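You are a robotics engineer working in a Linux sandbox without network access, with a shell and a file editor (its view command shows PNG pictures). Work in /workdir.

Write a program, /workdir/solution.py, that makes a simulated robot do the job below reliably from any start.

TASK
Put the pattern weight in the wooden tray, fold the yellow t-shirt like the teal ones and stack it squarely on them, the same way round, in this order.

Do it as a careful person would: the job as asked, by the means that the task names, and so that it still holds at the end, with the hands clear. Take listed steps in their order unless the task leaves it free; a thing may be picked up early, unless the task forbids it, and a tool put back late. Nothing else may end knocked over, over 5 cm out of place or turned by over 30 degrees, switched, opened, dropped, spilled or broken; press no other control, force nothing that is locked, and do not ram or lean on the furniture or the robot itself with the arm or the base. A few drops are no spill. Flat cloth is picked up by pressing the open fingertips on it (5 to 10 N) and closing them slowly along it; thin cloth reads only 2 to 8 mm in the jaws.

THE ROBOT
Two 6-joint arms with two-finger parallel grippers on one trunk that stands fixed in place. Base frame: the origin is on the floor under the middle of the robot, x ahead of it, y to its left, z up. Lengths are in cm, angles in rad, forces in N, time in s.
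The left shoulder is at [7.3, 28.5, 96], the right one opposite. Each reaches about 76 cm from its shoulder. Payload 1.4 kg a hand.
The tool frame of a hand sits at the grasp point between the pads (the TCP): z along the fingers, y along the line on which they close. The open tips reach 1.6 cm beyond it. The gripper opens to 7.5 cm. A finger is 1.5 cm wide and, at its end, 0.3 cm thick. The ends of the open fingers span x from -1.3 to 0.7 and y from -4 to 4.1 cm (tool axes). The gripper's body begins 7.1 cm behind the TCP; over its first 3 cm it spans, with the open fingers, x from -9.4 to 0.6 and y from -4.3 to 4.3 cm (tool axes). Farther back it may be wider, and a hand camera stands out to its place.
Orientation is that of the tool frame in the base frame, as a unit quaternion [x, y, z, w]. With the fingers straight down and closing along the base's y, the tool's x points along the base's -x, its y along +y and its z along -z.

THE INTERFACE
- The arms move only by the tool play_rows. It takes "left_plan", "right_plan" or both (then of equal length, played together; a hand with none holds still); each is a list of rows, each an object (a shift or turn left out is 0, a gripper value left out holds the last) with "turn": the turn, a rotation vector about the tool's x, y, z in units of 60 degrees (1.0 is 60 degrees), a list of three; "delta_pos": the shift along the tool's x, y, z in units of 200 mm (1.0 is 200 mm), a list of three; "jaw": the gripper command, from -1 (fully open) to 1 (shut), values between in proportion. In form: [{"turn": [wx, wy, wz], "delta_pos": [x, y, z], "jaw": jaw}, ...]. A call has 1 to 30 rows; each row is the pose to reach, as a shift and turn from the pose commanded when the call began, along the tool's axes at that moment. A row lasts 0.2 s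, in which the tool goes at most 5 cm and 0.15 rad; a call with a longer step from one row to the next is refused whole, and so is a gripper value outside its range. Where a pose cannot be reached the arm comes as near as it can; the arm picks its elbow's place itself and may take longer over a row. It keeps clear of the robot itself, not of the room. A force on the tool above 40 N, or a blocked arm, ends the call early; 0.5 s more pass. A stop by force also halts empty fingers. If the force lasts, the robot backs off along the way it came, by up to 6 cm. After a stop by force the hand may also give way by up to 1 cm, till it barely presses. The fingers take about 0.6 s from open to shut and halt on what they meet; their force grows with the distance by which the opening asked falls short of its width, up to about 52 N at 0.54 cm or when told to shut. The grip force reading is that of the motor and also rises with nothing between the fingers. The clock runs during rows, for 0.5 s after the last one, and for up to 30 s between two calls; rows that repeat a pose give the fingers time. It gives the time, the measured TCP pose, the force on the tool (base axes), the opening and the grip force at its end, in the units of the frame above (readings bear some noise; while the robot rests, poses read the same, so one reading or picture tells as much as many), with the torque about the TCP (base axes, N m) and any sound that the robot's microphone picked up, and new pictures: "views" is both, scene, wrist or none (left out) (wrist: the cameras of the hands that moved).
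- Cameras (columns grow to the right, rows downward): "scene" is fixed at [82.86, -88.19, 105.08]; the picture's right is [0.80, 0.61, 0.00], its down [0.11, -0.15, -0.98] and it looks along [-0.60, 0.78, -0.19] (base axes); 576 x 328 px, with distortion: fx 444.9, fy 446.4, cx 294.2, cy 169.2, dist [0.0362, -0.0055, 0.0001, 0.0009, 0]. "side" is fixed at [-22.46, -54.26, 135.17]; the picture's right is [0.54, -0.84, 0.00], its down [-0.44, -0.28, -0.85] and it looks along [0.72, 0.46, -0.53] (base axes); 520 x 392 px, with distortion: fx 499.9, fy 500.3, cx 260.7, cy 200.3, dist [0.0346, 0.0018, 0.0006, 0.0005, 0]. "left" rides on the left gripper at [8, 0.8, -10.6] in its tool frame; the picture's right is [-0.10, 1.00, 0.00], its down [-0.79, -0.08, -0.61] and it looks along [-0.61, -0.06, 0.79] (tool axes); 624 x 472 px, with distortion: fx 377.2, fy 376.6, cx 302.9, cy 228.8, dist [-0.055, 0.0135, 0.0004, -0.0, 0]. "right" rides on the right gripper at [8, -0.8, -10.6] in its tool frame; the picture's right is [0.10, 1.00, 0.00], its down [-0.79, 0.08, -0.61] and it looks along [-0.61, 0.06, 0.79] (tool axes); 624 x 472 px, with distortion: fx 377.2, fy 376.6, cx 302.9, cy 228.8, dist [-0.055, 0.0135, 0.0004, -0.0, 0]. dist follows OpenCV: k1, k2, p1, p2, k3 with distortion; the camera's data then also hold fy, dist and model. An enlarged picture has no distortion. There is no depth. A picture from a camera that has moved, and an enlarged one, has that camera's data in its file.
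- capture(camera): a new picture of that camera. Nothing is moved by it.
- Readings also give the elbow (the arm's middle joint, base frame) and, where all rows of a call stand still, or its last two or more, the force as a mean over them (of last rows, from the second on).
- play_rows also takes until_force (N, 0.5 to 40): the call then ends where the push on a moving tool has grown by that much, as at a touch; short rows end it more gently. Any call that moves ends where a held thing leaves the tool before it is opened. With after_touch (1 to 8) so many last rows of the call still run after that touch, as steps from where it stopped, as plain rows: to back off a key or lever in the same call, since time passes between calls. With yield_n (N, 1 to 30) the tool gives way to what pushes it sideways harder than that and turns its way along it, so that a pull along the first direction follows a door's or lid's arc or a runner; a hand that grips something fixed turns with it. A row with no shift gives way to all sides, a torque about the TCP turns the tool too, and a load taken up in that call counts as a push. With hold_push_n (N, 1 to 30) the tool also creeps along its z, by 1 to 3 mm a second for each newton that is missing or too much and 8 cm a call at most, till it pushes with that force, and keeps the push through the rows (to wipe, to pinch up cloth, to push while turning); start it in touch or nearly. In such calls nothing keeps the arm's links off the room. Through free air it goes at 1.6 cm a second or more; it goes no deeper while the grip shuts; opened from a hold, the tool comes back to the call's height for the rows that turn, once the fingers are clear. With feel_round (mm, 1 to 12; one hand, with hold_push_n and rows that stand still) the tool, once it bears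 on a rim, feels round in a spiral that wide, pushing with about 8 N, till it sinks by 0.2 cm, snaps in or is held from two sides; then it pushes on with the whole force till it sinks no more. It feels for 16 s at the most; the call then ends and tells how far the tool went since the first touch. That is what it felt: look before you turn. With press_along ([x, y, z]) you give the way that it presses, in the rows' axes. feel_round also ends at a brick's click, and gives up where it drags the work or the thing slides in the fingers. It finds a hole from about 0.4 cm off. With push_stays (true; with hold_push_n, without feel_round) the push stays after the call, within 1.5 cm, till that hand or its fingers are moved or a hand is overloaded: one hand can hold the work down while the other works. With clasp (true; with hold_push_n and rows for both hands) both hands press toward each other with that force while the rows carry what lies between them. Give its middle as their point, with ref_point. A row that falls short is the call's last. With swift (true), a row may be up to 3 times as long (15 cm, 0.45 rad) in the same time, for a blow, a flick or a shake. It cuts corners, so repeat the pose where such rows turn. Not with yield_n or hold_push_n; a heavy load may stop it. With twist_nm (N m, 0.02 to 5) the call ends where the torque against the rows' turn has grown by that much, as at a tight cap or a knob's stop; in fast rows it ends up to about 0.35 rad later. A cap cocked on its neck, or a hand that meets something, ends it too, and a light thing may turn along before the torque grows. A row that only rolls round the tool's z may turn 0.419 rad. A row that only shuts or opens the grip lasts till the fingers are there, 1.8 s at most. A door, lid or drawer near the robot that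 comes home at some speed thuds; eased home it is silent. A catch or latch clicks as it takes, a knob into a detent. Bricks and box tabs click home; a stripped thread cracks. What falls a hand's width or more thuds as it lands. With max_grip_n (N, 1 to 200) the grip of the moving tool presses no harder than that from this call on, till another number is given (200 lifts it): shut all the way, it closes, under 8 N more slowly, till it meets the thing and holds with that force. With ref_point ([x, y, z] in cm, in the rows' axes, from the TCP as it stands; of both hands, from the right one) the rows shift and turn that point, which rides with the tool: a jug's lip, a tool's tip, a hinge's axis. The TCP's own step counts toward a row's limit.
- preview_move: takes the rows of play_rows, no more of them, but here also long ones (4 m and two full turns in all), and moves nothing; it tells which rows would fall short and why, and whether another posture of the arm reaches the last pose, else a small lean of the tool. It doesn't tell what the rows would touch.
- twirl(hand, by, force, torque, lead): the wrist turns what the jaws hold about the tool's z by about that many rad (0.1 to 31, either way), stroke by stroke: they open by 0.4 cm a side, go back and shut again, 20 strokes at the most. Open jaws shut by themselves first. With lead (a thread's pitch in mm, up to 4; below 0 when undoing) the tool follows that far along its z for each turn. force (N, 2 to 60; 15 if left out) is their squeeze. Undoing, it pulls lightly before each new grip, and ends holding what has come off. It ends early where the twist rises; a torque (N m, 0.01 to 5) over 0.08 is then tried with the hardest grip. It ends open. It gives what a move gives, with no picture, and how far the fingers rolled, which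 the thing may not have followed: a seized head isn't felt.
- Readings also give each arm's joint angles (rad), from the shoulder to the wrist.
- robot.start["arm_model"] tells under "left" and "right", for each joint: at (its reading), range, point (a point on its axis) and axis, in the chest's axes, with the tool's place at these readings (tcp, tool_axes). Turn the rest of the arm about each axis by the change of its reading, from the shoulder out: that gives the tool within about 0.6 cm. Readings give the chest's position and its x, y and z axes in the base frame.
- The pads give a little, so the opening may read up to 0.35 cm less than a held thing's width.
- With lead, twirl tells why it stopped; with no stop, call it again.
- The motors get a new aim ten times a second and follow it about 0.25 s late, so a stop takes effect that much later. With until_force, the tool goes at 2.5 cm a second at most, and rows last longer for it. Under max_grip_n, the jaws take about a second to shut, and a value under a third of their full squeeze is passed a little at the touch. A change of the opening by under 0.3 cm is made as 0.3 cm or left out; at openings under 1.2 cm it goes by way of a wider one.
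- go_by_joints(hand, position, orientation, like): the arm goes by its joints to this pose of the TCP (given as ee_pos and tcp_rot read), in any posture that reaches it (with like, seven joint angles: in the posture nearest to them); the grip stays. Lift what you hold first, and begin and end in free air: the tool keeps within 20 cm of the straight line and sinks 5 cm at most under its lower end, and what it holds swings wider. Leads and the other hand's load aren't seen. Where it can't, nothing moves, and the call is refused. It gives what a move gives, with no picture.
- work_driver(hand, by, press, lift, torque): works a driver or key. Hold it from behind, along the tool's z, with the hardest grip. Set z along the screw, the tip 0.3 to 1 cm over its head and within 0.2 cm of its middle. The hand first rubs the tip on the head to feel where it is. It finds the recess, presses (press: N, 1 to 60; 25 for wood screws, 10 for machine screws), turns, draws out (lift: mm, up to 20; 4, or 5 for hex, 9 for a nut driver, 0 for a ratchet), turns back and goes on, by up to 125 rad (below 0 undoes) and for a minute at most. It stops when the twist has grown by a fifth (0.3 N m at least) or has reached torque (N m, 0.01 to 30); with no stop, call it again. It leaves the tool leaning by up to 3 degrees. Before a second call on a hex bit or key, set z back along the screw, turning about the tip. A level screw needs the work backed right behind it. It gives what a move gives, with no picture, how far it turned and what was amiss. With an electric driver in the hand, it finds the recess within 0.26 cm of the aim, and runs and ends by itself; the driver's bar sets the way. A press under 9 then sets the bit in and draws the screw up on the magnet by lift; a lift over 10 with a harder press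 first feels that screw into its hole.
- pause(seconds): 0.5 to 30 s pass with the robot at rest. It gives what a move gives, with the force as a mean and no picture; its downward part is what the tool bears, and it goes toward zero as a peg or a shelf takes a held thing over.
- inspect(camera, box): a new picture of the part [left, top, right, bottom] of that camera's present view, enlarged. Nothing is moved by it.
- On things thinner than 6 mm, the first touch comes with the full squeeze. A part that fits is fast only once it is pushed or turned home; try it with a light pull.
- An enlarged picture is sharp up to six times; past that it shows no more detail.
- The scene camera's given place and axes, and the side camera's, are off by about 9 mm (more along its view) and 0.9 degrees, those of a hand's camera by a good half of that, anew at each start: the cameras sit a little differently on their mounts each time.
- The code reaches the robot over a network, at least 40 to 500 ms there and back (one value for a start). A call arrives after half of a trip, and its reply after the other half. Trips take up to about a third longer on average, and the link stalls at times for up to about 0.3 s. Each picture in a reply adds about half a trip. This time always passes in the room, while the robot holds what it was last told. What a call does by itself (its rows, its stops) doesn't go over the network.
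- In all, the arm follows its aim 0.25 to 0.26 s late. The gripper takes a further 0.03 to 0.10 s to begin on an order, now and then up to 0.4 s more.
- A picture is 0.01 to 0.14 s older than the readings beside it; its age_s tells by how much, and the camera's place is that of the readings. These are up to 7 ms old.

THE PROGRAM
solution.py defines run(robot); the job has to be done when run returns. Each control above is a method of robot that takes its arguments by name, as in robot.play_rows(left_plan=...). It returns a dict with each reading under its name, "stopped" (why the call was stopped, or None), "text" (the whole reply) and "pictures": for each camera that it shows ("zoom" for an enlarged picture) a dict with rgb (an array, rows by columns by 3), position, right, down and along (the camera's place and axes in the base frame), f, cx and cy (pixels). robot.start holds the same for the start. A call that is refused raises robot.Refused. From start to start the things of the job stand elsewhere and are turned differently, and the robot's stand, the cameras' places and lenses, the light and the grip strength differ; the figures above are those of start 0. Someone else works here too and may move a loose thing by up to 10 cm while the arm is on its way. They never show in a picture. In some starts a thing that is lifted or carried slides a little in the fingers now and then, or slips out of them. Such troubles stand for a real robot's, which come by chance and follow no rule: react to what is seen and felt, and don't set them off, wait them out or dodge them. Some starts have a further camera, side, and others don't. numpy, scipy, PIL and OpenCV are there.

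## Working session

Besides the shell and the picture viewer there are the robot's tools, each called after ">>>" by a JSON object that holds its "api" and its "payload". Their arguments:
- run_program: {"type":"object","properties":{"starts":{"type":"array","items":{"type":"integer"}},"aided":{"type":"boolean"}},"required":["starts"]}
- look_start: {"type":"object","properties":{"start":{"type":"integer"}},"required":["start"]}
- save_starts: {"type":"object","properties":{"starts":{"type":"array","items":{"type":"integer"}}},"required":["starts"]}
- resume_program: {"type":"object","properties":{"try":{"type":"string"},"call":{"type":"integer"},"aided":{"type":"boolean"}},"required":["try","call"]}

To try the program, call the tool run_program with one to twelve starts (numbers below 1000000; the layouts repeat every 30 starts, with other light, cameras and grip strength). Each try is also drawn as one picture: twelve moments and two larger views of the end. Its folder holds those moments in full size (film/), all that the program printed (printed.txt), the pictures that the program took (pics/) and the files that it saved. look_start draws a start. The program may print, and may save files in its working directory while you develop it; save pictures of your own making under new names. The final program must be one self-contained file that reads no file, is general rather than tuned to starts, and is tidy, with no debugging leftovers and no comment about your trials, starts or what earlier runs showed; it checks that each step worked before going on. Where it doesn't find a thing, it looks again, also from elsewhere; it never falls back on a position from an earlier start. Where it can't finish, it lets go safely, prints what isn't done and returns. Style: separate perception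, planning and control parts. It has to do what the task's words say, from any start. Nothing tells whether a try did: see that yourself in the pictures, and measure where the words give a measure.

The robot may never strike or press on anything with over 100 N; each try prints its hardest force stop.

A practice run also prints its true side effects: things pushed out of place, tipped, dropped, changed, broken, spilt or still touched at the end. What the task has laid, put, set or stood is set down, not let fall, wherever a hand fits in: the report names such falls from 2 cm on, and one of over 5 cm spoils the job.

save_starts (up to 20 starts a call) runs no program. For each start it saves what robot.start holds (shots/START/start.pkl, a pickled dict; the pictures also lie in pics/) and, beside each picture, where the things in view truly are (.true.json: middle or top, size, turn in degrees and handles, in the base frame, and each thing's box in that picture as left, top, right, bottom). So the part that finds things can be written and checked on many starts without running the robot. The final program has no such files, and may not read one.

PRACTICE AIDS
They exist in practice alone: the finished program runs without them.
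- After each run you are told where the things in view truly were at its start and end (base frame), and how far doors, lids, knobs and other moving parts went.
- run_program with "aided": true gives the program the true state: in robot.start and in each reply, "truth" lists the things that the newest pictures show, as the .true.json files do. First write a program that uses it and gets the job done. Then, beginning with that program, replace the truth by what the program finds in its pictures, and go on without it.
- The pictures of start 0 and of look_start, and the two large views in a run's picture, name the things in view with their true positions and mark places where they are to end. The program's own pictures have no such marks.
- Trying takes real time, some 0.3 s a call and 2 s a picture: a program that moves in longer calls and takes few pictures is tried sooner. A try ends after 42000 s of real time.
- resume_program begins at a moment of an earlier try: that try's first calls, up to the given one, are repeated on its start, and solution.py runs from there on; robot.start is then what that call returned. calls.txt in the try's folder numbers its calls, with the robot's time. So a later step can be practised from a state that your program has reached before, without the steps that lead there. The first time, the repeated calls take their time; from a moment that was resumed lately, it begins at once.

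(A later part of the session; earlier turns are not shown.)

```bash
cd /workdir/dev; cat src/j_fold.py src/k_stack.py src/f_push.py
```

```text
class FoldStep:
    """Folds the spread shirt: both sides in, then the collar's half over onto the hem's."""
    FOLD_LINE, WIDEST, SWEEP_TO, SWEEP_DIP, SWEEP_HEIGHT = 9.0, 8.3, 5.2, 0.4, 0.4
    GRIP_APART, COLLAR_TO = 12.6, 1.0

    def __init__(self, bench):
        self.bench, self.arms, self.reach, self.hands = bench, bench.arms, bench.reach, ClothHands(bench.arms)

    def run(self, lie):
        for side in (1, -1):
            self.turn_in(lie, side, (22, 31), 7.5)
        self.roll_collar(self.tuck_in(lie))
        return Packet(self.bench.see_cloth(lie.frame.world((8, 0)), 13, 3, 1.5), wrap(lie.frame.angle - math.pi))

    def turn_in(self, lie, side, stretch, least_arc):
        """Take what reaches out farthest on a stretch of one side by its very tip, and lay it across the back."""
        place = lie.patch.inner_point(lie.frame.world(lie.extent(side, *stretch) * (1, side)), 0.7)
        along, across = lie.frame.local(place) * (1, side)
        poses = single_pinch(self.reach, place, bearing(lie.across))
        goals = dict.fromkeys(poses, lie.frame.world((along + 0.5, side * min(2 * self.FOLD_LINE - across, 3.0))))
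        poses = self.hands.pinch(poses, 2.6, goals, drawn=1.0)
        self.hands.carry(carry_over(poses, goals, arc_profile(max(0.76 * (across - self.FOLD_LINE), least_arc)), 0.8, 0.6), 14, settle=1)
        self.hands.release(list(poses), 1.6)

    def tuck_in(self, lie):
        """Turn or roll in what still stands out at the sides; gives how the strip lies then."""
        flaps = [(side, *flap) for flap in (((-2, 7), 12.2), ((21, 34), 10.3)) for side in (1, -1)]
        sweeps = [4.0, 4.0, 11.0, 18.0]
        while True:
            strip = Lie(self.bench.see_cloth(lie.frame.world((20, 0)), 21, 3, 1.0), lie.frame).centred()
            jutting = [(side, stretch, most) for side, stretch, most in flaps if strip.extent(side, *stretch)[1] > most]
            widths = {along: {hand: strip.extent(-SIDE[hand], along - 4, along + 3)[1] for hand in HANDS} for along in sweeps}
            wide = [along for along in sweeps if max(widths[along].values()) > self.WIDEST + 0.06 * along]
            if jutting:
                flaps.remove(jutting[0])
                self.turn_in(strip, *jutting[0][:2], 4.5)
            elif wide:
                sweeps.remove(wide[0])
                self.sweep(strip, wide[0], widths[wide[0]])
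            else:
                return strip

    def sweep(self, strip, along, widths):
        """Stroke inward from both sides with shut fingertips; where a side is narrow enough, they only back it."""
        def at(across, height):
            return {hand: Pose(at_height(strip.frame.world((along, -SIDE[hand] * across[hand])), height),
                               bearing(-strip.along), 0.35, SIDE[hand] * 0.2) for hand in HANDS}

        starts = {hand: width + 1.8 for hand, width in widths.items()}
        ends = {hand: self.SWEEP_TO if width > self.WIDEST - 0.3 else width for hand, width in widths.items()}
        self.arms.go(at(starts, 7), 0.0, settle=1)
        self.arms.glide([at(starts, self.SWEEP_DIP)], 10, settle=1)
        self.arms.glide([at(ends, self.SWEEP_HEIGHT)], 6, settle=1)
        self.arms.shift(HANDS, 8 * UP)

    def roll_collar(self, strip):
        """Take the strip by both corners at the collar and roll that half over."""
        on_table = self.bench.table.local(strip.patch.chart.places)[..., 0] > 1.0
        places = {hand: strip.patch.inner_point(strip.frame.world((36.0, -SIDE[hand] * self.GRIP_APART / 2)), 1.6, on_table) for hand in HANDS}
        corners = {hand: strip.frame.local(place) for hand, place in places.items()}
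        goals = {hand: strip.frame.world((self.COLLAR_TO + 0.7 * (34.8 - x), y)) for hand, (x, y) in corners.items()}
        poses = self.hands.pinch(edge_pinches(self.reach, places, bearing(-strip.along)), 3.0, dict.fromkeys(HANDS, strip.frame.world((26, 0))))
        self.hands.carry(carry_over(poses, goals, roll_profile(6.5), 3.0), 14, settle=1)
        self.hands.release(HANDS, 2.5)


class PileMover:
    """Slides the teal pile over the table: to where both hands reach it, and back to its place."""
    FAR, NEAR = 47.0, 41.0

    def __init__(self, bench):
        self.bench, self.arms, self.pusher = bench, bench.arms, Pusher(bench.reach)
        self.loaded, self.home = False, None

    def look(self, guess, count=2, hands=HANDS):
        find, height = functools.partial(find_teal, loaded=self.loaded), PILE_HEIGHT + (1.5 if self.loaded else -1)
        self.bench.pile = square_up(self.bench.see('the teal pile', find, guess.origin, 13, count, height, hands).outline, guess.angle)

    def fetch(self, goal, obstacles):
        bench, last_seen = self.bench, self.bench.pile.frame.origin
        patch = bench.see('the teal pile', find_teal, last_seen, 15, 3, PILE_HEIGHT - 1)
        bench.pile = turned_to_collar(patch.chart.views, patch.outline, PILE_HEIGHT, bench.table.angle)
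        if self.home is None or length(bench.pile.frame.origin - last_seen) > 3:
            self.home = bench.pile.frame
        try:
            self.draw_near()
        except Blocked:
            self.arms.let_go()
            self.look(bench.pile.frame, 3)
        return self.slide(miss_of(goal, 0.8, 0.08), obstacles)

    def put_back(self):
        return self.slide(miss_of(self.home, 0.8, 0.1), [])

    def draw_near(self):
        """If no hand can get behind the pile, draw it nearer with the fingertips pressed on its top."""
        arms, frame = self.arms, self.bench.pile.frame
        hand = min(HANDS, key=lambda hand: reach_distance(hand, frame.origin))
        distance, away = reach_distance(hand, frame.origin), outward(hand, frame.origin)
        if distance < self.FAR:
            return

        def at(nearer, height):
            return {hand: Pose(at_height(frame.origin - (5 + nearer) * heading(away), height), away, 0.3)}

        way = distance - self.NEAR
        arms.rest([other_hand(hand)])
        arms.go(at(0, 12), 6.5, settle=1)
        arms.glide([at(0, PILE_HEIGHT + 1.5)], 12)
        arms.glide([at(0, 0)], 4, settle=1)
        arms.glide([at(way, 0), at(way - 1, 2), at(way - 2, PILE_HEIGHT + 1)], 8)
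        arms.shift([hand], 7 * UP)
        self.look(Frame(frame.origin - (way - 2) * heading(away), frame.angle), 2, [hand])

    def slide(self, miss, obstacles):
        """Push the pile, looking after each push, until it misses its goal by little; gives that miss."""
        bench = self.bench
        crowding = crowding_of(bench.table, self.home, [bench.tray, *obstacles])
        for _ in range(16):
            frame = bench.pile.frame
            strokes = self.pusher.plan(frame, miss, crowding) if miss(state_of(frame)) > 0.6 else []
            if not strokes:
                break
            try:
                self.push(strokes[0].hand, self.pusher.rows(frame, strokes[0]))
            except Blocked:
                self.arms.let_go()
            self.look(self.pusher.outcome(frame, strokes[0]), 2, [strokes[0].hand])
        return miss(state_of(bench.pile.frame))

    def push(self, hand, rows):
        arms, back = self.arms, rows[-3][hand].tip - rows[-1][hand].tip
        arms.rest([other_hand(hand)])
        arms.go(shifted(rows[0], 10 * UP), 0.0, settle=1)
        arms.glide(rows[:1], 14)
        arms.follow(rows[1:], settle=1)
        arms.glide([shifted(rows[-1], back), shifted(rows[-1], back + 10 * UP)], 15)


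class StackStep:
    """Has the pile slid up to the folded shirt, draws the shirt onto it and has it slid back."""
    GAP, GRIP_APART, GRIP_INSET, LIFT, SPRING = 1.7, 12.6, 1.3, 13.0, 0.6

    def __init__(self, bench):
        self.bench, self.arms, self.reach, self.hands = bench, bench.arms, bench.reach, ClothHands(bench.arms)
        self.mover = PileMover(bench)

    def run(self, packet, allowed):
        """Gives how badly the shirt has come to lie; if worse than allowed, it is taken off the pile again."""
        bench, box = self.bench, packet.box
        goal = Frame(box.frame.world((-(box.size[0] + PILE_SIZE[0]) / 2 - self.GAP, 0)), box.frame.angle)
        self.mover.fetch(goal, [box])
        self.mover.look(bench.pile.frame, 3)
        try:
            self.draw_on(box)
        except Blocked:
            self.hands.put_down(box.frame.origin)
        flaw = self.flaw()
        self.mover.loaded = flaw < allowed
        if not self.mover.loaded:
            self.take_off(box.frame.world((3, 0)))
        self.mover.put_back()
        return self.flaw() if self.mover.loaded else math.inf

    def flaw(self):
        pile = self.bench.pile.frame
        packet = Packet(self.bench.see_cloth(pile.origin, 13, 3, PILE_HEIGHT + 1.5), pile.angle)
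        return max(*packet.flaws(), packet.misfit(pile))

    def take_off(self, spot):
        """Lift the shirt off the pile and onto this spot."""
        bench = self.bench
        for _ in range(4):
            if bench.pile.distance(bench.cloth.outline).min() > 0 and bench.pile.distance(bench.cloth.middle) > 0:
                return
            place = bench.cloth.inner_point(bench.pile.frame.origin, 2.5)
            try:
                self.hands.gather(place, PILE_HEIGHT * (bench.pile.distance(place) < 2.0), bench.cloth.middle, spot)
            except Blocked:
                self.hands.put_down(spot)
            bench.see_cloth(spot, 20, 3)

    def draw_on(self, packet):
        """Lift the folded shirt by its fold and draw it onto the pile."""
        pile, grip = self.bench.pile.frame, self.GRIP_INSET - packet.size[0] / 2
        places = {hand: packet.frame.world((grip, SIDE[hand] * self.GRIP_APART / 2)) for hand in HANDS}
        inward = {hand: place + heading(packet.frame.angle) for hand, place in places.items()}
        poses = self.hands.pinch(edge_pinches(self.reach, places, packet.frame.angle), 4.0, inward, 9.0)

        def at(frame, along, height):
            return {hand: Pose(at_height(frame.world((along, SIDE[hand] * self.GRIP_APART / 2)), height),
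                               pose.yaw + wrap(frame.angle - packet.frame.angle), pose.tilt, pose.lean) for hand, pose in poses.items()}

        end = grip + self.SPRING
        self.hands.carry([at(packet.frame, grip, 3), at(packet.frame, grip - 1, 0.7 * self.LIFT), at(pile, 5, self.LIFT),
                          at(pile, -2, self.LIFT - 1), at(pile, end + 1.5, PILE_HEIGHT + 4), at(pile, end, PILE_HEIGHT + 0.8)], 10, settle=1)
        self.hands.release(HANDS, 2.5)


# ======================================================================================
# Planning: sliding the pile of folded shirts
# ======================================================================================

@dataclass
class Stroke:
    """A hand's push on the pile: in which quarter of its frame, how far to the right of its middle, and how far."""
    hand: str
    quarter: int
    offset: float
    distance: float


class Pusher:
    """Plans pushes with the shut fingertips, which go ahead of the hand so that they touch the lowest shirt only."""
    GYRATION, GIVE = 7.2, 0.3
    RUN_UP, TIP_HEIGHT, LEAD, LEAST_LEAD = 3.0, 0.7, 0.55, 0.1
    RADII, ANGLES = np.arange(20, 72, 2.5), np.radians(np.arange(-180, 181, 15))
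    SLANTS = sorted(itertools.product(np.arange(-0.6, 0.7, 0.15), (0.55, 0.4, 0.25, 0.1, 0.7, 0.85)),
                    key=lambda slant: abs(slant[0]) + 4 * abs(slant[1] - 0.55))

    def __init__(self, reach):
        self.reach, self.leads = reach, {}
        for hand in HANDS:
            leads = [[self.best_lead(hand, SHOULDER[hand][:2] + (radius, 0), angle) for angle in self.ANGLES] for radius in self.RADII]
            self.leads[hand] = interpolate.RegularGridInterpolator((self.RADII, self.ANGLES), leads, bounds_error=False, fill_value=-1.0)

    def pose(self, hand, place, direction, side, tilt=0.0, lead=LEAD):
        """The pose that pushes at this place with the back of one finger or the other."""
        yaw = outward(hand, place) + wrap(direction + side * math.pi / 2 - outward(hand, place))
        return Pose(at_height(place - 0.3 * heading(direction), self.TIP_HEIGHT), yaw, tilt, side * lead)

    def best_lead(self, hand, place, direction):
        for (tilt, lead), side in itertools.product(self.SLANTS, (1, -1)):
            if joint_margins(self.reach.joints(hand, self.pose(hand, place, direction, side, tilt, lead))).min() > Reach.JOINT_MARGIN:
                return min(lead, self.LEAD)
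        return -1.0

    def lead(self, hand, places, directions):
        away = places - SHOULDER[hand][:2]
        return self.leads[hand](np.stack([np.linalg.norm(away, axis=-1), wrap(directions - np.arctan2(away[..., 1], away[..., 0]))], -1))

    def advance(self, states, quarter, offset, distance):
        """The pile's x, y and angle after a push, where it is touched then, and the push's direction."""
        turn = offset * np.maximum(distance, 0) / self.GYRATION ** 2
        direction = states[..., 2] + quarter * math.pi / 2
        middle = states[..., :2] + (distance * np.sinc(turn / 2 / math.pi))[..., None] * headings(direction + turn / 2)
        direction = direction + turn
        touch = middle - (PILE_SIZE[quarter % 2] / 2)[..., None] * headings(direction) - offset[..., None] * headings(direction + math.pi / 2)
        return np.concatenate([middle, (states[..., 2] + turn)[..., None]], -1), touch, direction

    def plan(self, start, miss, crowding):
        """Strokes that bring the pile to where its miss is small.

        Both functions take rows of the pile's x, y and angle; crowding also takes where it is touched.
        """
        options = np.array(list(itertools.product(range(4), (0, -1.3, 1.3, -2.6, 2.6, -4, 4), (1.5, 3, 4.5, 6, 8, 10))))
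        options = options[(options[:, 0] != 2) | (np.abs(options[:, 1]) < 2)]
        quarter, offset, distance = options[:, 0].astype(int), options[:, 1], options[:, 2]
        states, costs, plans = state_of(start)[None], np.zeros(1), [[]]
        best, visited = (8 * miss(states)[0], []), []
        for _ in range(11):
            cost, awkward = costs[:, None] + 5.0 + distance * (0.4 + 0.05 * np.abs(offset)), 0.0
            for share in (-self.RUN_UP / distance, 0.5, 1.0):
                after, touch, direction = self.advance(states[:, None], quarter, offset, share * distance)
                leads = np.array([self.lead(hand, touch, direction) for hand in HANDS])
                awkward = awkward + (self.LEAD - leads) * (2 + distance) + 100 * (leads < self.LEAST_LEAD)
                cost = cost + 10 * crowding(after, touch)
            awkward = awkward + 0.01 * np.array([reach_distance(hand, touch) for hand in HANDS])
            cost, hands = cost + awkward.min(0), awkward.argmin(0).ravel()
            outlook = (cost + miss(after)).ravel()
            if outlook.min() > best[0]:
                break
            order = np.argsort(outlook)
            cells = np.round(after.reshape(-1, 3)[order] / (2.5, 2.5, 0.15)) @ (1e6, 1e3, 1)
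            firsts = np.sort(np.unique(cells, return_index=True)[1])
            firsts = firsts[~np.isin(cells[firsts], visited)][:400]
            visited, order = np.append(visited, cells[firsts]), order[firsts]
            order = np.append(order, np.argmin(cost + 8 * miss(after)))
            states, costs = after.reshape(-1, 3)[order], cost.ravel()[order]
            plans = [plans[before] + [Stroke(HANDS[hand], quarter[k], offset[k], distance[k])]
                     for before, k, hand in zip(*np.divmod(order, len(options)), hands[order])]
            best = min(best, (costs[-1] + 8 * miss(states[-1]), plans[-1]), key=lambda option: option[0])
        return best[1]

    def outcome(self, frame, stroke):
        state = self.advance(state_of(frame), *(np.array(value) for value in (stroke.quarter, stroke.offset, stroke.distance)))[0]
        return Frame(state[:2], state[2])

    def rows(self, frame, stroke):
        """The poses of a stroke from its run-up on."""
        hand, way = stroke.hand, stroke.distance + self.GIVE
        distances = np.linspace(-self.RUN_UP, way, math.ceil((way + self.RUN_UP) / 1.2) + 1)
        same = np.ones(len(distances), int)
        _, places, directions = self.advance(state_of(frame), stroke.quarter * same, stroke.offset * same, distances)
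        options = []
        for side in (1, -1):
            track = []
            for place, direction in zip(places, directions):
                poses = self.reach.settle({hand: self.pose(hand, place, direction, side)}, np.array([3.0, 0.7, 2.0]), track[-1] if track else None)
                if poses is None or side * poses[hand].lean < 0:
                    break
                track.append(poses)
            turned = [abs(wrap(poses[hand].yaw - outward(hand, places[0]))) for poses in track]
            options.append((max(turned, default=0) - len(track), side, track))
        track = min(options)[2]
        if len(track) < 4:
            raise Blocked('the pile cannot be pushed from that side')
        return track


def state_of(frame):
    return np.array([*frame.origin, frame.angle])


def on_pile(states, along, across):
    """Where a point of the pile lies, for rows of its x, y and angle."""
    return states[..., :2] + along * headings(states[..., 2]) + across * headings(states[..., 2] + math.pi / 2)


def miss_of(goal, tolerance, turn_tolerance):
    """A function that tells, for rows of the pile's x, y and angle, by how much they are off this goal."""
    def miss(states):
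        beyond = np.maximum(np.abs(goal.local(states[..., :2])) - tolerance, 0).sum(-1)
        return beyond + 15 * np.maximum(np.abs(wrap(states[..., 2] - goal.angle)) - turn_tolerance, 0)

    return miss


def crowding_of(table, home, obstacles):
    """A function that tells how much the pile and the fingers that touch it lack room."""
    farthest_right = table.local(home.origin)[1] - 8

    def crowding(states, touch):
        on_table = table.local(states[..., :2])
        found = [7 - on_table[..., 0], farthest_right - on_table[..., 1], 26 - touch[..., 0]]
        for box in obstacles:
            rim = [box.distance(on_pile(states, *(corner * PILE_SIZE / 2))) for corner in np.array(list(itertools.product((-1, 0, 1), repeat=2)))]
            found += [3 - box.distance(touch), 1.2 - np.min(rim, axis=0)]
        return np.maximum(found, 0).sum(0)

    return crowding
```

```bash
cd /workdir/dev; cat src/h_job.py; sed -n 1,170p src/b_kin.py | grep -n "LEAST_BEND" ; grep -n "def arm_balls" -A28 src/b_kin.py; grep -n "class Packet" -A45 src/e_shirt.py
```

```text
# ======================================================================================
# The job
# ======================================================================================

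class Bench:
    """The robot at its table: looks around, and knows where the things last stood."""

    def __init__(self, robot):
        self.arms = Arms(robot)
        self.eyes = self.reach = self.viewpoints = None
        self.table = self.tray = self.pile = self.weight = self.cloth = self.site = None

    def survey(self):
        """Look over the whole table, calibrate the arms on these pictures and find the things."""
        arms, views = self.arms, []
        arms.rest()
        for swing in (0, -14, 8):
            for postures in SURVEY:
                arms.travel({hand: mirrored(hand, np.add(posture, (swing, 0, 0, 0, 0, 0))) for hand, posture in zip(HANDS, postures)},
                            JAW_OPEN, settle=4, views='wrist')
                arms.learn_friction()
                views += [arms.view(hand) for hand in HANDS]
            arms.rest()
            missing = self.settle_in(views)
            if not missing:
                return
        raise Unfinished(f'{missing} is not to be seen')

    def settle_in(self, views):
        """Find the things in these views; gives the name of one that they do not show."""
        self.eyes = Eyes(views)
        self.reach = self.arms.reach = Reach(self.eyes.models)
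        chart = TableMap([self.eyes.prepare(view) for view in views], Frame(np.array([50.0, -8.0]), 0.0), (96, 156), 3, 1.0)
        self.weight = find_weight(chart)
        cloth, teal = find_cloth(chart, self.weight), find_teal(chart)
        if cloth is None or teal is None:
            return 'the yellow t-shirt' if cloth is None else 'the teal pile'
        self.cloth, self.pile = Patch(chart, cloth), fit_box(chart.outline(teal))
        self.table = find_table(chart, self.cloth.middle)
        self.tray = find_tray(chart, self.table)
        if self.tray is None:
            return 'the wooden tray'
        self.viewpoints = Viewpoints(self.eyes, self.has_room)
        return None

    def has_room(self, points):
        """Whether these points of a hand stay over the part of the table that is in use, and off the trunk."""
        local = self.table.local(points[:, :2])
        ends = self.table.local([self.tray.frame.origin, self.pile.frame.origin])[:, 1]
        return bool(local[:, 0].max() < 55 and ends.min() - 30 < local[:, 1].min() and local[:, 1].max() < ends.max() + 20
                    and points[:, 0].min() > 14)

    def photograph(self, centre, radius, count, hands=HANDS):
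        """Views of a disc on the table, taken with one hand at a time."""
        chosen, views = self.viewpoints.choose(centre, radius, count, hands), []
        for hand in sorted(hands, key=lambda hand: -length(self.arms.aim[hand] - REST[hand])):
            postures = [q for who, q in chosen if who == hand]
            while postures:
                self.arms.rest([other_hand(hand)])
                postures.sort(key=lambda q: length(q - self.arms.aim[hand]))
                self.arms.travel({hand: postures.pop(0)}, JAW_OPEN, settle=4, views='wrist')
                views.append(self.eyes.prepare(self.arms.view(hand)))
        return views

    def chart(self, centre, radius, count, height, scale=5, hands=HANDS):
        views = self.photograph(centre, radius, count, hands)
        return TableMap(views, Frame(np.array(centre, float), self.table.angle), (2 * radius + 12,) * 2, scale, height)

    def see(self, name, find, centre, radius, count, height, hands=HANDS):
        """A thing's patch, sought ever more widely until the whole of it is seen."""
        for _ in range(4):
            chart = self.chart(centre, radius, count, height, 6 if radius < 35 else 3, hands)
            mask = find(chart)
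            if mask is not None:
                inside = np.pad(chart.seen[1:-1, 1:-1], 1) | (self.table.local(chart.places)[..., 0] < 0)
                if (grown(mask, 2) & ~inside).sum() < 4 * chart.scale:
                    return Patch(chart, mask)
                centre = chart.places[mask].mean(0)
            radius, count, hands = radius + (6 if mask is not None else 18), count + 2, HANDS
        raise Unfinished(f'{name} is lost from sight')

    def see_cloth(self, centre, radius, count, height=0.8):
        self.cloth = self.see('the yellow t-shirt', functools.partial(find_cloth, weight=self.weight), centre, radius, count, height)
        return self.cloth


class WeightStep:
    """Puts the pattern weight in the tray, by way of a spot in the middle if no arm reaches both."""
    EASY_TILT, MOST_TILT = 0.5, 0.73
    TRAY_FLOOR, TRAY_RIM = 0.5, 2.2
    GRIP_HEIGHT, CARRY_HEIGHT, USUAL_SAG = 0.25, 1.5, 1.0

    def __init__(self, bench):
        self.bench, self.arms, self.reach = bench, bench.arms, bench.reach
        self.beyond = 0.1

    def run(self):
        bench = self.bench
        if bench.weight is None:
            bench.weight = bench.cloth.middle
            self.look_again()
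        for _ in range(12):
            try:
                self.move_on()
            except Blocked:
                self.arms.let_go()
            self.look_again()
            if bench.tray.distance(bench.weight) < -WEIGHT_RADIUS:
                return
        raise Unfinished('the pattern weight would not go into the tray')

    def look_again(self):
        bench = self.bench
        for radius, count in ((16, 3), (30, 6), (45, 10)):
            chart = bench.chart(bench.weight, radius, count, 1.0, 4)
            weight = find_weight(chart)
            if weight is not None:
                bench.weight = weight
                if length(weight - bench.tray.frame.origin) > 8:
                    chart = bench.chart(bench.tray.frame.origin, 20, 3, 1.0, 4)
                bench.tray = find_tray(chart, bench.table) or bench.tray
                return
        raise Unfinished('the pattern weight is lost from sight')

    def strain(self, hand, tilt, height, place):
        return self.reach.strains({hand: Pose(at_height(place, height), outward(hand, place), tilt)}).max()

    def tilts(self, hand, place):
        """The tilts with which this hand can work at this place while the other one rests."""
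        return {tilt for tilt in np.arange(-0.4, self.MOST_TILT, 0.02) if not any(self.strain(hand, tilt, height, place) for height in (0, 5))}

    def move_on(self):
        """Carry the weight to the tray, or to where it can be taken anew for that."""
        bench = self.bench
        terrain = Terrain(bench.table, [(bench.cloth.distance, 7.0), (bench.pile.distance, 4.2), (bench.tray.distance, self.TRAY_RIM)])
        handover = terrain.handover(bench.weight)
        spots = bench.tray.frame.world([(x * (bench.tray.size[0] / 2 - 5.5), 0) for x in (0, -1, 1)])
        options = []
        for hand in HANDS:
            taking = self.tilts(hand, bench.weight)
            for goals in (spots, [handover] * (length(handover - bench.weight) > 6)):
                ways = [(abs(tilt) + 0.03 * length(goal - goals[0]), tilt, goal) for goal in goals for tilt in taking & self.tilts(hand, goal)]
                if ways:
                    cost, tilt, goal = min(ways, key=lambda way: way[0])
                    places, heights = terrain.route(bench.weight, goal, functools.partial(self.strain, hand, tilt, 2.0))
                    cost += self.EASY_TILT * (goals is not spots) + 0.15 * max(heights.max() - self.TRAY_RIM, 0)
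                    options.append((cost, hand, tilt, places, heights, goals is spots))
        if not options:
            raise Unfinished('the pattern weight or its tray is out of reach')
        _, hand, tilt, *way = min(options, key=lambda option: option[0])
        if self.pick_up(hand, tilt):
            self.carry(hand, *way)

    def sight(self, hand):
        """The hand's present picture as a map of what lies around its fingers."""
        view = self.bench.eyes.prepare(self.arms.view(hand))
        return TableMap([view], Frame(self.arms.tip(hand)[:2], 0.0), (30, 30), 8, 0.7)

    def pick_up(self, hand, tilt):
        """Grip the weight by its foot; after a miss, the next grip reaches a little more or less far."""
        bench, arms = self.bench, self.arms

        def above(height):
            away = outward(hand, bench.weight)
            return {hand: Pose(at_height(bench.weight + (self.beyond + 0.5 * tilt) * heading(away), height), away, tilt)}

        arms.rest([other_hand(hand)])
        arms.go(above(12), JAW_OPEN)
        for height in (8.0, 4.5):
            for _ in range(3):
                arms.glide([above(height)], settle=3, views='wrist')
                seen = find_weight(self.sight(hand))
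                if seen is None:
                    return False
                moved, bench.weight = length(seen - bench.weight), seen
                if moved < 1.2:
                    break
        arms.glide([above(self.GRIP_HEIGHT)], 6.0, settle=2)
        arms.jaws([hand], 0.0, settle=1)
        if self.holds(hand):
            return True
        self.beyond = (self.beyond + 1.4) % 2.1 - 0.7
        arms.let_go([hand])
        return False

    def holds(self, hand):
        return abs(self.arms.opening(hand) - 2 * WEIGHT_RADIUS + 0.2) < 0.7

    def carry(self, hand, places, heights, into_tray):
        bench, arms = self.bench, self.arms
        held, grip = arms.pose[hand], arms.tip(hand)[2] - TABLE_Z

        def over(place, height):
            return {hand: Pose(at_height(place, grip + height), outward(hand, place), held.tilt)}

        track = [over(place, height + self.CARRY_HEIGHT) for place, height in zip(places, heights)]
        sag = self.USUAL_SAG
        arms.glide([shifted(track[0], sag * UP)], 6.0)
        for first in range(0, len(track), 6):
            bench.weight = arms.tip(hand)[:2]
            if not self.holds(hand):
                return arms.let_go([hand])
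            sag = np.clip((sag + arms.pose[hand].tip[2] - arms.tip(hand)[2]) / 2, 0.5, 2.0)
            arms.follow([shifted(poses, sag * UP) for poses in track[first:first + 6]])
        floor = self.TRAY_FLOOR if into_tray else 0.0
        if into_tray and not self.is_over_tray(hand):
            back = np.flatnonzero(heights == heights.min())[-1]
            arms.follow([shifted(poses, sag * UP) for poses in track[back:][::-1]])
            places, floor = places[:back + 1], 0.0
        bench.weight = places[-1]
        arms.glide([over(places[-1], floor - 0.25)], 4.0, settle=1)
        return arms.let_go([hand])

    def is_over_tray(self, hand):
        """Whether there is wood all around the held weight, as far as the hand's camera sees."""
        self.arms.play({hand: [self.arms.aim[hand]]}, settle=1, views='wrist')
        chart = self.sight(hand)
        near = chart.seen & (np.linalg.norm(chart.places - self.arms.tip(hand)[:2], axis=-1) < 4.0)
        return is_bare(chart.tones)[near].sum() < 0.1 * near.sum() + 1
10:LEAST_BEND = 0.25
11:JOINT_LOW = np.array([-2.58, -1.535, math.atan2(FOREARM[1], FOREARM[0]) + LEAST_BEND, -1.535, -1.535, -2.059])
120:    bend = math.acos(min(max(cosine, -1.0), math.cos(LEAST_BEND)))
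123:    return np.array([azimuth, lift, elbow - 3 * max(cosine - math.cos(LEAST_BEND), 0), pitch - lift - elbow + math.pi / 2,
143:def arm_balls(hand, q):
144-    """Centres of balls that cover the arm, its gripper and its camera."""
145-    place, axes, joints = arm_points(hand, q)
146-    return np.concatenate([LINK_SHARES @ joints, place + TOOL_BALLS @ axes.T])
147-
148-
149-def ball_gaps(left, right):
150-    """Distances between two arms' balls beyond what the robot itself keeps free."""
151-    return np.linalg.norm(left[:, None] - right, axis=2) - KEPT_FREE[:, None] - KEPT_FREE
152-
153-
154-def arm_gap(joints):
155-    return float(ball_gaps(*(arm_balls(hand, joints[hand]) for hand in HANDS)).min())
156-
157-
158-def body_gap(balls):
159-    """The free distance between an arm, from its forearm's end on, and the robot's mounting plate and pedestals."""
160-    centres, radii = balls[9:], BALL_RADII[9:]
161-    plate = np.maximum(centres[:, 0] - PLATE_FRONT, centres[:, 2] - PLATE_TOP) - radii
162-    plate[-1] = max(plate[-1], min(centres[-1, 2] - 88.5, centres[-1, 0] - 15.0))
163-    beside = np.hypot(centres[:, 0] - SHOULDER['left'][0], np.abs(centres[:, 1]) - SHOULDER['left'][1])
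164-    pedestals = np.maximum(beside - 6.5, centres[:, 2] - 103.0) - radii
165-    return float(min(plate.min(), pedestals.min()))
166-
167-
168-def lowest_point(balls, first=0):
169-    """The height above the table of the lowest ball from this one on."""
170-    return float((balls[first:, 2] - BALL_RADII[first:]).min()) - TABLE_Z
173:class Packet:
174-    """The folded shirt: its patch, and its box, which points to the collar."""
175-    SIZE = np.array([19.5, 17.8])
176-
177-    def __init__(self, patch, angle):
178-        self.patch, self.box = patch, square_up(patch.outline, angle)
179-
180-    def flaws(self):
181-        """How far it is off in size, in squareness and by what sticks out, as shares of what a neat fold allows."""
182-        outline = self.patch.outline
183-        return np.array([*np.abs(self.box.size - self.SIZE) / 2.5, (1 - self.patch.area / self.box.size.prod()) / 0.2,
184-                         fit_box(outline).distance(outline).max() / 2.2])
185-
186-    def misfit(self, pile):
187-        """How far its edges lie within or beyond those of the pile, as a share of what a neat stack allows."""
188-        low, high = np.percentile(pile.local(self.patch.outline), [2, 98], axis=0)
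189-        beyond = np.array([-low, high]) - self.SIZE / 2
190-        return max(beyond.max() / 2.0, -beyond.min() / 2.5)
```

```bash
cd /workdir/dev; cat harness.py; cat y2.py; cat v1.py; cat fake.py | head -80; sed -n 1,60p src/b_kin.py; sed -n 126,147p src/b_kin.py
```

```text
# ---- development harness (not part of the final program) ----
import pickle, time, traceback, json, os
np.set_printoptions(precision=1, suppress=True, linewidth=200)
LAYOUT={(52.6, -12.9): 0, (48.0, -8.1): 1, (53.7, -11.4): 2, (51.2, -7.0): 3, (35.7, 31.7): 4, (57.3, -4.3): 5, (55.1, 7.0): 6, (35.6, -0.3): 7, (41.2, -18.2): 8, (35.4, -7.8): 9, (40.2, -7.5): 10, (46.4, -7.7): 11, (52.1, -7.2): 12, (56.8, -6.1): 13, (49.8, -4.9): 14, (41.9, -11.3): 15, (46.1, -3.0): 16, (47.7, -18.1): 17, (53.0, -20.6): 18, (45.9, -5.0): 19, (39.4, -9.4): 20, (48.7, 0.9): 21, (49.3, -9.4): 22, (35.7, 27.2): 23, (43.2, -4.5): 24, (53.9, -4.4): 25, (51.4, -0.3): 26, (59.3, 6.5): 27, (56.9, -11.8): 28, (60.3, -8.5): 29}
class DEV:
    f = None; t0 = time.time(); n = 0; truth = {}; nchart = 0; bench = None; tag = ''
def log(*a):
    if DEV.f is None: DEV.f = open('log.txt', 'w')
    print(*a, file=DEV.f, flush=True)
def note_truth(r):
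    for t in r.get('truth') or []:
        if 'centre' in t: DEV.truth[t['name'] + ('0' if 'teal' in t['name'] and t['centre'][2] < 76 else '')] = t
def rgb_of(t):
    g = t[..., 2]; return np.clip(np.exp(np.stack([g - t[..., 1], g, g + t[..., 0]], -1)) * 190 - 8, 0, 255).astype(np.uint8)
def caller():
    st = [f.name for f in traceback.extract_stack()]
    skip = {'caller', 'call', 'send', 'play', 'run', 'take', '<module>', '_run_code', '_run_module_as_main', 'main', '_take', '<lambda>', 'devrun'}
    return '/'.join([s for s in st if s not in skip][-3:])
_take = Arms.take
def take(self, r):
    ts = self.reply['time_s']; _take(self, r); DEV.n += 1; note_truth(r); s = ''
    for h in HANDS:
        if h in getattr(DEV, 'moved', HANDS):
            p, R = self.reach.models[h].tool(self.aim[h], 0); p = p + TIP_Z * R[:, 2]
            s += f" |{h[0]} {self.tip(h) - (0, 0, 74)} e{self.tip(h) - p} F{np.round(r[h + '_ft_force']).astype(int)} w{r[h + '_gripper_width']:.2f}"
    if len(getattr(DEV, 'moved', HANDS)) == 2: s += ' g%.0f' % arm_gap(self.q)
    extra = [l for l in r['text'].split('\n') if any(w in l for w in ('out of reach', 'leant', 'sound', 'heard'))]
    log(f"{DEV.n} t{r['time_s']:.0f} +{r['time_s'] - ts:.1f} R{time.time() - DEV.t0:.0f} {caller()}{s}", r['stopped'] or '', *extra)
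Arms.take = take
_send = Arms.send
def send(self, rows, options):
    DEV.moved = list(rows[0][0]); _send(self, rows, options)
Arms.send = send
def slim(v):
    return dict(hand=v.hand, q=v.q, way=v.way, other_q=v.other_q, jpg=cv2.imencode('.png', v.rgb)[1], lens=v.lens, dist=v.dist, mount=v.mount, place=v.place, axes=v.axes, free=np.packbits(v.free) if v.free is not None else None)
def dump_chart(ch, tag):
    DEV.nchart += 1; name = f'ch{DEV.nchart:02d}_{tag}'
    cv2.imwrite(name + '.png', rgb_of(ch.tones))
    pickle.dump(dict(views=[slim(v) for v in ch.views], frame=(ch.frame.origin, ch.frame.angle), shape=ch.shape, scale=ch.scale, height=ch.height, truth=dict(DEV.truth), call=DEV.n, whites=DEV.bench.eyes.whites), open(name + '.pkl', 'wb'))
    log('CHART', name, 'call', DEV.n)
_settle = Bench.settle_in
def settle_in(self, views):
    DEV.bench = self
    pickle.dump([slim(v) for v in views], open('survey.pkl', 'wb'))
    r = _settle(self, views)
    if r: log("MISSING", r); return r
    log('misfit', self.eyes.misfit, 'friction', [np.degrees(f).round(2).tolist() for f in self.arms.friction.values()], 'options', len(self.viewpoints.options))
    log('weight', self.weight, DEV.truth.get('pattern weight', {}).get('centre'), 'tray', self.tray, 'table', self.table)
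Bench.settle_in = settle_in
def devrun(robot, body):
    note_truth(robot.start)
    y = DEV.truth.get('yellow t-shirt'); DEV.layout = y and LAYOUT.get(tuple(y['centre'][:2]))
    try: body(robot)
    except Exception:
        log(traceback.format_exc()); print(traceback.format_exc()[-200:])
    print('real %.0f' % (time.time() - DEV.t0))
def dry(robot): return type(robot).__name__ == 'Fake'
def shirt_truth():
    t = DEV.truth.get('yellow t-shirt'); return t and (t['lies_open'], round(t['top_z'] - 74, 1))
def restore(robot):
    import base64, zlib
    S = pickle.loads(zlib.decompress(base64.b64decode(STATE))); b = DEV.bench = Bench(robot); e = b.eyes = Eyes.__new__(Eyes); e.__dict__.update(S['eyes'])
    e.models = {h: ArmModel(h) for h in HANDS}
    for h, f in zip(HANDS, S['friction']): e.models[h].__dict__.update(S['models'][h]); b.arms.friction[h] = f
    b.reach = b.arms.reach = Reach(e.models); b.table = Frame(*S['table']); b.tray, b.pile = (Box(Frame(*S[k][:2]), S[k][2]) for k in ('tray', 'pile'))
    b.weight = b.tray.frame.origin; b.viewpoints = Viewpoints(e, b.has_room)
    for h in HANDS:
        b.arms.restart(h); b.arms.anchor(h)
    return b
def snap(tag, centre=(46, -2), half=26, cam='scene'):
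    robot = DEV.bench.arms.robot
    if dry(robot): return
    if not hasattr(DEV, 'cam'): DEV.cam = robot.capture(camera=cam)['pictures'][cam]; DEV.ns = 0
    c = DEV.cam; d = at_height(centre, 4) - c['position']; z = d @ c['along']; u, v = c['cx'] + c['f'] * (d @ c['right']) / z, c['cy'] + c['f'] * (d @ c['down']) / z; r = c['f'] * half / z
    H, W = c['rgb'].shape[:2]
    rep = robot.inspect(camera=cam, box=[int(max(u - r, 0)), int(max(v - 0.55 * r, 0)), int(min(u + r, W - 1)), int(min(v + 0.55 * r, H - 1))])
    DEV.ns += 1; cv2.imwrite(f'sn{DEV.ns:02d}_{tag}.png', rep['pictures']['zoom']['rgb'][..., ::-1])
def face_truth():
    t = DEV.truth.get('yellow t-shirt'); return t and 'own_corners' in t and round(cv2.contourArea(np.array(t['own_corners'], np.float32)[:, :2].copy(), True))
def teal():
    return ' '.join('%s(%.1f %.1f %.0f)' % (k[-1], *t['centre'][:2], t['yaw'] + 90) for k, t in sorted(DEV.truth.items()) if 'teal' in k)
def show(p): return {h[0]: (q.tip[:2], np.degrees(q.angles()).round().astype(int)) for h, q in p.items()}
_see = Bench.see_cloth
def see_cloth(self, *a, **k):
    c = _see(self, *a, **k); dump_chart(c.chart, traceback.extract_stack()[-2].name[:5]); log('LOOK', shirt_truth(), face_truth(), 'area', round(c.area)); return c
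Bench.see_cloth = see_cloth
_pinch = ClothHands.pinch
def pinch(self, poses, *a, **k):
    log('PINCH', show(poses)); json.dump([p.tip[:2].tolist() for p in poses.values()], open(f'mk{DEV.nchart:02d}_{DEV.n}.json', 'w')); return _pinch(self, poses, *a, **k)
ClothHands.pinch = pinch
_binit = Blocked.__init__
def binit(self, *a): log('BLOCKED', *a, caller()); _binit(self, *a)
Blocked.__init__ = binit
_plan = Pusher.plan
def plan(self, start, miss, crowding):
    p = _plan(self, start, miss, crowding); log('PLAN', start.origin, round(math.degrees(start.angle)), 'miss %.1f' % miss(state_of(start)), [(s.hand[0], int(s.quarter), float(s.offset), float(s.distance)) for s in p[:1]], len(p)); return p
Pusher.plan = plan
_ready = SpreadStep.is_ready
def is_ready(self, lie, pat):
    r = _ready(self, lie, pat); log('LIE', r, lie.frame.origin, round(math.degrees(lie.frame.angle)), round(lie.score), round(lie.cover(), 2), 'cr %.3f nk %.3f' % (lie.creases(), lie.neckline()), [lie.extent(s, 21, 29) for s in (1, -1)]); return r
SpreadStep.is_ready = is_ready
def profile(lie):
    L = lie.frame.local(lie.patch.outline); out = []
    for x in (2, 6, 12, 18, 22, 26, 30, 33, 35):
        m = np.abs(L[:, 0] - x) < 0.4; out.append('%d:%.1f/%.1f' % (x, -L[m, 1].min(), L[m, 1].max()) if m.any() else '')
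    log('PROFILE', L[:, 0].min().round(1), L[:, 0].max().round(1), *out)
_roll = FoldStep.roll_collar
def roll_collar(self, strip): profile(strip); return _roll(self, strip)
FoldStep.roll_collar = roll_collar
_draw = StackStep.draw_on
def draw_on(self, packet): log('PACKET', DEV.n, packet.frame.origin, round(math.degrees(packet.frame.angle)), packet.size, 'PILE', self.bench.pile.frame.origin, round(math.degrees(self.bench.pile.frame.angle)), self.bench.pile.size, teal()); return _draw(self, packet)
StackStep.draw_on = draw_on
def yellow():
    t = DEV.truth.get('yellow t-shirt'); return t and 'Y(%.1f %.1f %.1f) %s' % (*t['centre'], t.get('size'))
_fp = PileMover.look
def look(self, *a):
    _fp(self, *a); p = self.bench.pile; log('PILE', p.frame.origin, round(math.degrees(p.frame.angle)), p.size, teal())
PileMover.look = look
_chart = Bench.chart
def chart(self, *a, **k): DEV.chart = _chart(self, *a, **k); return DEV.chart
Bench.chart = chart
_fl = Packet.flaws
def flaws(self):
    r = _fl(self); b = self.box; nk = find_neckline(self.patch.chart.views, Frame(b.frame.world((b.size[0] / 2 - 0.3, 0)), b.frame.angle), self.patch.chart.height + 0.5, 0.5)
    log('FLAWS', b.size, '%.2f %.2f %.2f %.2f' % tuple(r), 'neck %.3f' % nk[0], b.frame.local(nk[1].origin)); return r
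Packet.flaws = flaws
_mf = Packet.misfit
def misfit(self, pile):
    r = _mf(self, pile); log('STACK %.2f' % r, *np.percentile(pile.local(self.patch.outline), [2, 98], axis=0).T, round(math.degrees(wrap(self.box.frame.angle - pile.angle)))); return r
Packet.misfit = misfit
_fr = FoldStep.run
def fold_run(self, lie): log('MARK flat', DEV.n); return _fr(self, lie)
FoldStep.run = fold_run
_ti = FoldStep.turn_in
def turn_in(self, lie, side, st, arc): log('TURN', side, lie.extent(side, *st)); return _ti(self, lie, side, st, arc)
FoldStep.turn_in = turn_in
_sw = FoldStep.sweep
def sweep(self, strip, along, w): log('SWEEP', along, np.array(list(w.values()))); return _sw(self, strip, along, w)
FoldStep.sweep = sweep
_push = PileMover.push
def push(self, hand, rows):
    try: return _push(self, hand, rows)
    except Blocked:
        snap('stop', self.bench.pile.frame.origin, 20); cv2.imwrite(f'sn99_{DEV.n}.png', self.arms.robot.capture(camera=hand)['pictures'][hand]['rgb'][..., ::-1]); raise
PileMover.push = push
def fakery(b, robot):
    WeightStep(b).move_on(); b.weight = b.tray.frame.origin
    robot.weight = False; ClothHands.stretch = lambda *a: None; ClothHands.holding = lambda s: HANDS
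    b.site = choose_site(b.table, [b.tray, b.pile]); F = Frame(b.site.world((38.5, 0)), b.site.angle + math.pi)
    S = SpreadStep(b); S.lay_again(Lie.fitted(b.see_cloth(b.cloth.middle, 18, 3), F.angle), None); S.hands.gather(b.cloth.middle, 0, S.middle, S.middle); S.hands.put_down(S.middle)
    SpreadStep.run = lambda s: (robot.paint(F.world(PATTERN.outline)), Lie.fitted(b.see_cloth(b.site.world((19, 0)), 26, 5), F.angle))[1]
    _t, _r = FoldStep.tuck_in, FoldStep.roll_collar
    FoldStep.tuck_in = lambda s, l: (robot.paint(F.world([(0, 13), (14, 9), (36, 8.5), (38.5, 4), (38.5, -4), (36, -8.5), (0, -9)])), _t(s, l))[1]
    FoldStep.roll_collar = lambda s, l: (_r(s, l), robot.paint(F.world([(-0.8, 8.7), (18.8, 8.7), (18.8, -8.7), (-0.8, -8.7)])))
    def fp(s, g, *a): b.pile = Box(g, PILE_SIZE + 2); s.loaded and robot.paint(b.pile.corners())
    PileMover.look = fp; _d = StackStep.draw_on
    StackStep.draw_on = lambda s, p: (_d(s, p), robot.paint(b.pile.corners()))
def body(robot):
    b = Bench(robot); b.survey()
    v = VAR.get(DEV.layout, 0); log('VAR', v)
    fakery(b, robot) if dry(robot) else WeightStep(b).run()
    b.site = choose_site(b.table, [b.tray, b.pile])
    for i in range(5):
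        variant(v + i)
        try: packet = FoldStep(b).run(SpreadStep(b).run())
        except Blocked: ClothHands(b.arms).put_down(b.cloth.middle); continue
        f = packet.flaws().max(); t = b.arms.reply['time_s']
        if f < 1.0 and (t > TMIN or dry(robot)): log('END', StackStep(b).run(packet, 3.0)); break
        if t > TMIN + 150: break
    b.arms.let_go(); b.arms.rest()
def run(robot): devrun(robot, body)
VAR = {k: i % 2 for i, k in enumerate((1, 2, 8, 15, 20, 22, 24, 27, 28, 29, 14, 10))}; TMIN = 800
def variant(v):
    FoldStep.SWEEP_DIP = (0.4, -0.4)[v % 2]; log('DIP', FoldStep.SWEEP_DIP)
# dry run: kinematics only, pictures rendered from an ortho mosaic of an old run
from c4 import *
import runpy
class Fake:
    class Refused(Exception): pass
    def __init__(s,k):
        s.start=pickle.load(open(f'/workdir/shots/{k}/start.pkl','rb'))
        V,T,M,G=load(f'../runs/007_start{k}');prep(V,G);s.G=G
        s.ch=TableMap(V,Frame(np.array([50.,-8]),0),(110,170),6,0.7);s.im=rgb_of(s.ch.tones)[:,:,::-1].copy()
        s.im=np.clip(s.im+cv2.GaussianBlur(np.random.default_rng(0).normal(size=s.im.shape[:2])*14,(0,0),1.5)[...,None],0,255).astype(np.uint8)
        s.start['truth']=list(T.values());s.st=dict(s.start);s.pose={h:forward(h,read_joints(s.start,h)) for h in HANDS}
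        s.v={h:View(h,s.start['pictures'][h],read_joints(s.start,h),0,0) for h in HANDS};s.weight=True
    def rep(s,views=()):
        r=dict(s.st);r['pictures']={};r['text']=''
        for h in HANDS:
            q=inverse(h,*s.pose[h]);sg=SIDE[h]
            r[h+'_joint angles']=[-sg*q[0],q[1],0,q[2],q[3],sg*q[4]+math.pi/2,-sg*q[5]]
            if h in views:
                v=s.v[h];p,R=s.pose[h];v.place=p+R@v.mount[0];v.axes=R@v.mount[1]
                if not hasattr(v,'rr'): v.rr=v.rays(np.moveaxis(np.indices((472,624))[::-1],0,-1).reshape(-1,2))
                c=s.ch.cells(meet_plane(v.place,v.rr@v.axes.T,0.3)).reshape(472,624,2)[...,::-1].astype(np.float32)
                im=cv2.remap(s.im,np.ascontiguousarray(c),None,cv2.INTER_LINEAR,borderValue=(170,170,170));im[s.G[h]]=30
                r['pictures'][h]=dict(s.start['pictures'][h],rgb=im,position=v.place,right=v.axes[:,0],down=v.axes[:,1],along=v.axes[:,2])
        return r
    def paint(s,P):
        if not hasattr(s,'bg'):
            m=grown(is_yellow(s.ch.tones),10);s.bg=s.im.copy();s.bg[m]=np.median(s.im[is_bare(s.ch.tones)],0)
        s.im=s.bg.copy();cv2.fillPoly(s.im,[np.round(s.ch.cells(P)[:,::-1]).astype(np.int32)],(190,158,60));s.weight=False
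    def go_by_joints(s,hand,position,orientation,like=None):
        s.pose[hand]=(np.array(position),Rotation.from_quat(orientation).as_matrix());return s.rep()
    def pause(s,seconds): return s.rep()
    def play_rows(s,**k):
        mv=[]
        for h in HANDS:
            if h+'_plan' not in k: continue
            mv.append(h);p0,R0=s.pose[h];pp,Rp=p0,R0;assert len(k[h+'_plan'])<=30
            for i,r in enumerate(k[h+'_plan']):
                p=p0+R0@np.array(r['delta_pos'])*20;R=R0@rot_vec(np.array(r['turn'])*np.pi/3)
                if length(p-pp)>15 or length(turn_between(Rp,R))>0.45: print('TOO LONG',h,i,p)
                if joint_margins(inverse(h,p,R)).min()<-0.15: print('UNREACH',h,p)
                pp,Rp=p,R
                if 'jaw' in r: w=(1-r['jaw'])*3.75;s.st[h+'_gripper_width']=max(w,4.7 if s.weight else 0.4)
            s.pose[h]=(p,R);n=len(k[h+'_plan'])
        g=arm_gap({h:inverse(h,*s.pose[h]) for h in HANDS})
        if g<0: print('GAP',round(g,1))
        s.st['time_s']+=0.2*n+0.6
        return s.rep(mv if k.get('views') in('wrist','both') else ())
if __name__=='__main__':
    for k in sys.argv[1:]:
        os.chdir('/workdir/dev');f=Fake(int(k));os.makedirs('/workdir/tmp/fake',exist_ok=True);os.chdir('/workdir/tmp/fake');runpy.run_path(os.environ.get('S','/workdir/solution.py'))['run'](f);print(k,f.st['time_s'])


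# ======================================================================================
# Geometry and arm kinematics
# ======================================================================================

SHOULDER = {hand: np.array([6.0, 30.0 * SIDE[hand], 96.0]) for hand in HANDS}
UPPER_ARM, FOREARM, WRIST = 26.4, (24.5, 6.0), 7.4
WRIST_TO_TCP = np.array([4.4, 0.0, 16.63])
LEAST_BEND = 0.25
JOINT_LOW = np.array([-2.58, -1.535, math.atan2(FOREARM[1], FOREARM[0]) + LEAST_BEND, -1.535, -1.535, -2.059])
JOINT_HIGH = np.array([2.58, 2.059, 3.054, 1.535, 1.535, 2.059])
TOOL_AT_ZERO = np.array([[0.0, 0.0, 1.0], [0.0, 1.0, 0.0], [-1.0, 0.0, 0.0]])
TOOL_DOWN = np.diag([-1.0, 1.0, -1.0])
PLATE_FRONT, PLATE_TOP = 17.0, 90.0
TIP_Z = 1.6
JAW_OPEN = 7.5


def other_hand(hand):
    return 'right' if hand == 'left' else 'left'


def rot_x(a):
    c, s = math.cos(a), math.sin(a)
    return np.array([[1, 0, 0], [0, c, -s], [0, s, c]])


def rot_y(a):
    c, s = math.cos(a), math.sin(a)
    return np.array([[c, 0, s], [0, 1, 0], [-s, 0, c]])


def rot_z(a):
    c, s = math.cos(a), math.sin(a)
    return np.array([[c, -s, 0], [s, c, 0], [0, 0, 1]])


def rot_vec(vector):
    return cv2.Rodrigues(np.asarray(vector, float))[0]


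def turn_between(first, second):
    """The rotation vector from one orientation to another, in the axes of the first."""
    return Rotation.from_matrix(first.T @ second).as_rotvec()


def heading(angle):
    return np.array([math.cos(angle), math.sin(angle)])


def headings(angles):
    return np.stack([np.cos(angles), np.sin(angles)], -1)


def bearing(vector):
    return math.atan2(vector[1], vector[0])


def length(vector):


def joint_margins(q):
    return np.minimum(q - JOINT_LOW, JOINT_HIGH - q)


def read_joints(reply, hand):
    j, side = reply[hand + '_joint angles'], SIDE[hand]
    return np.array([-side * j[0], j[1], j[3], j[4], side * (j[5] - math.pi / 2), -side * j[6]])


LINK_SHARES = np.array([np.interp([0, 0.25, 0.5, 0.75, 1, 1.2, 1.4, 1.6, 1.8, 2, 3], range(4), joint) for joint in np.eye(4)]).T
TOOL_BALLS = np.array([[0, 0, -0.5], [-1.5, 0, -4], [-4.4, 0, -9], [-4.4, 2, -8], [-4.4, -2, -8], [2, 0, -12], [8, 0, -11]])
BALL_RADII = np.array([5.0] * 10 + [4.5] + [1.8, 3.5, 5.0, 3.5, 3.5, 2.5, 3.0])
KEPT_FREE = np.concatenate([[7.0] * 9, [8.3, 7.4], BALL_RADII[11:]])


def arm_balls(hand, q):
    """Centres of balls that cover the arm, its gripper and its camera."""
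    place, axes, joints = arm_points(hand, q)
    return np.concatenate([LINK_SHARES @ joints, place + TOOL_BALLS @ axes.T])
```

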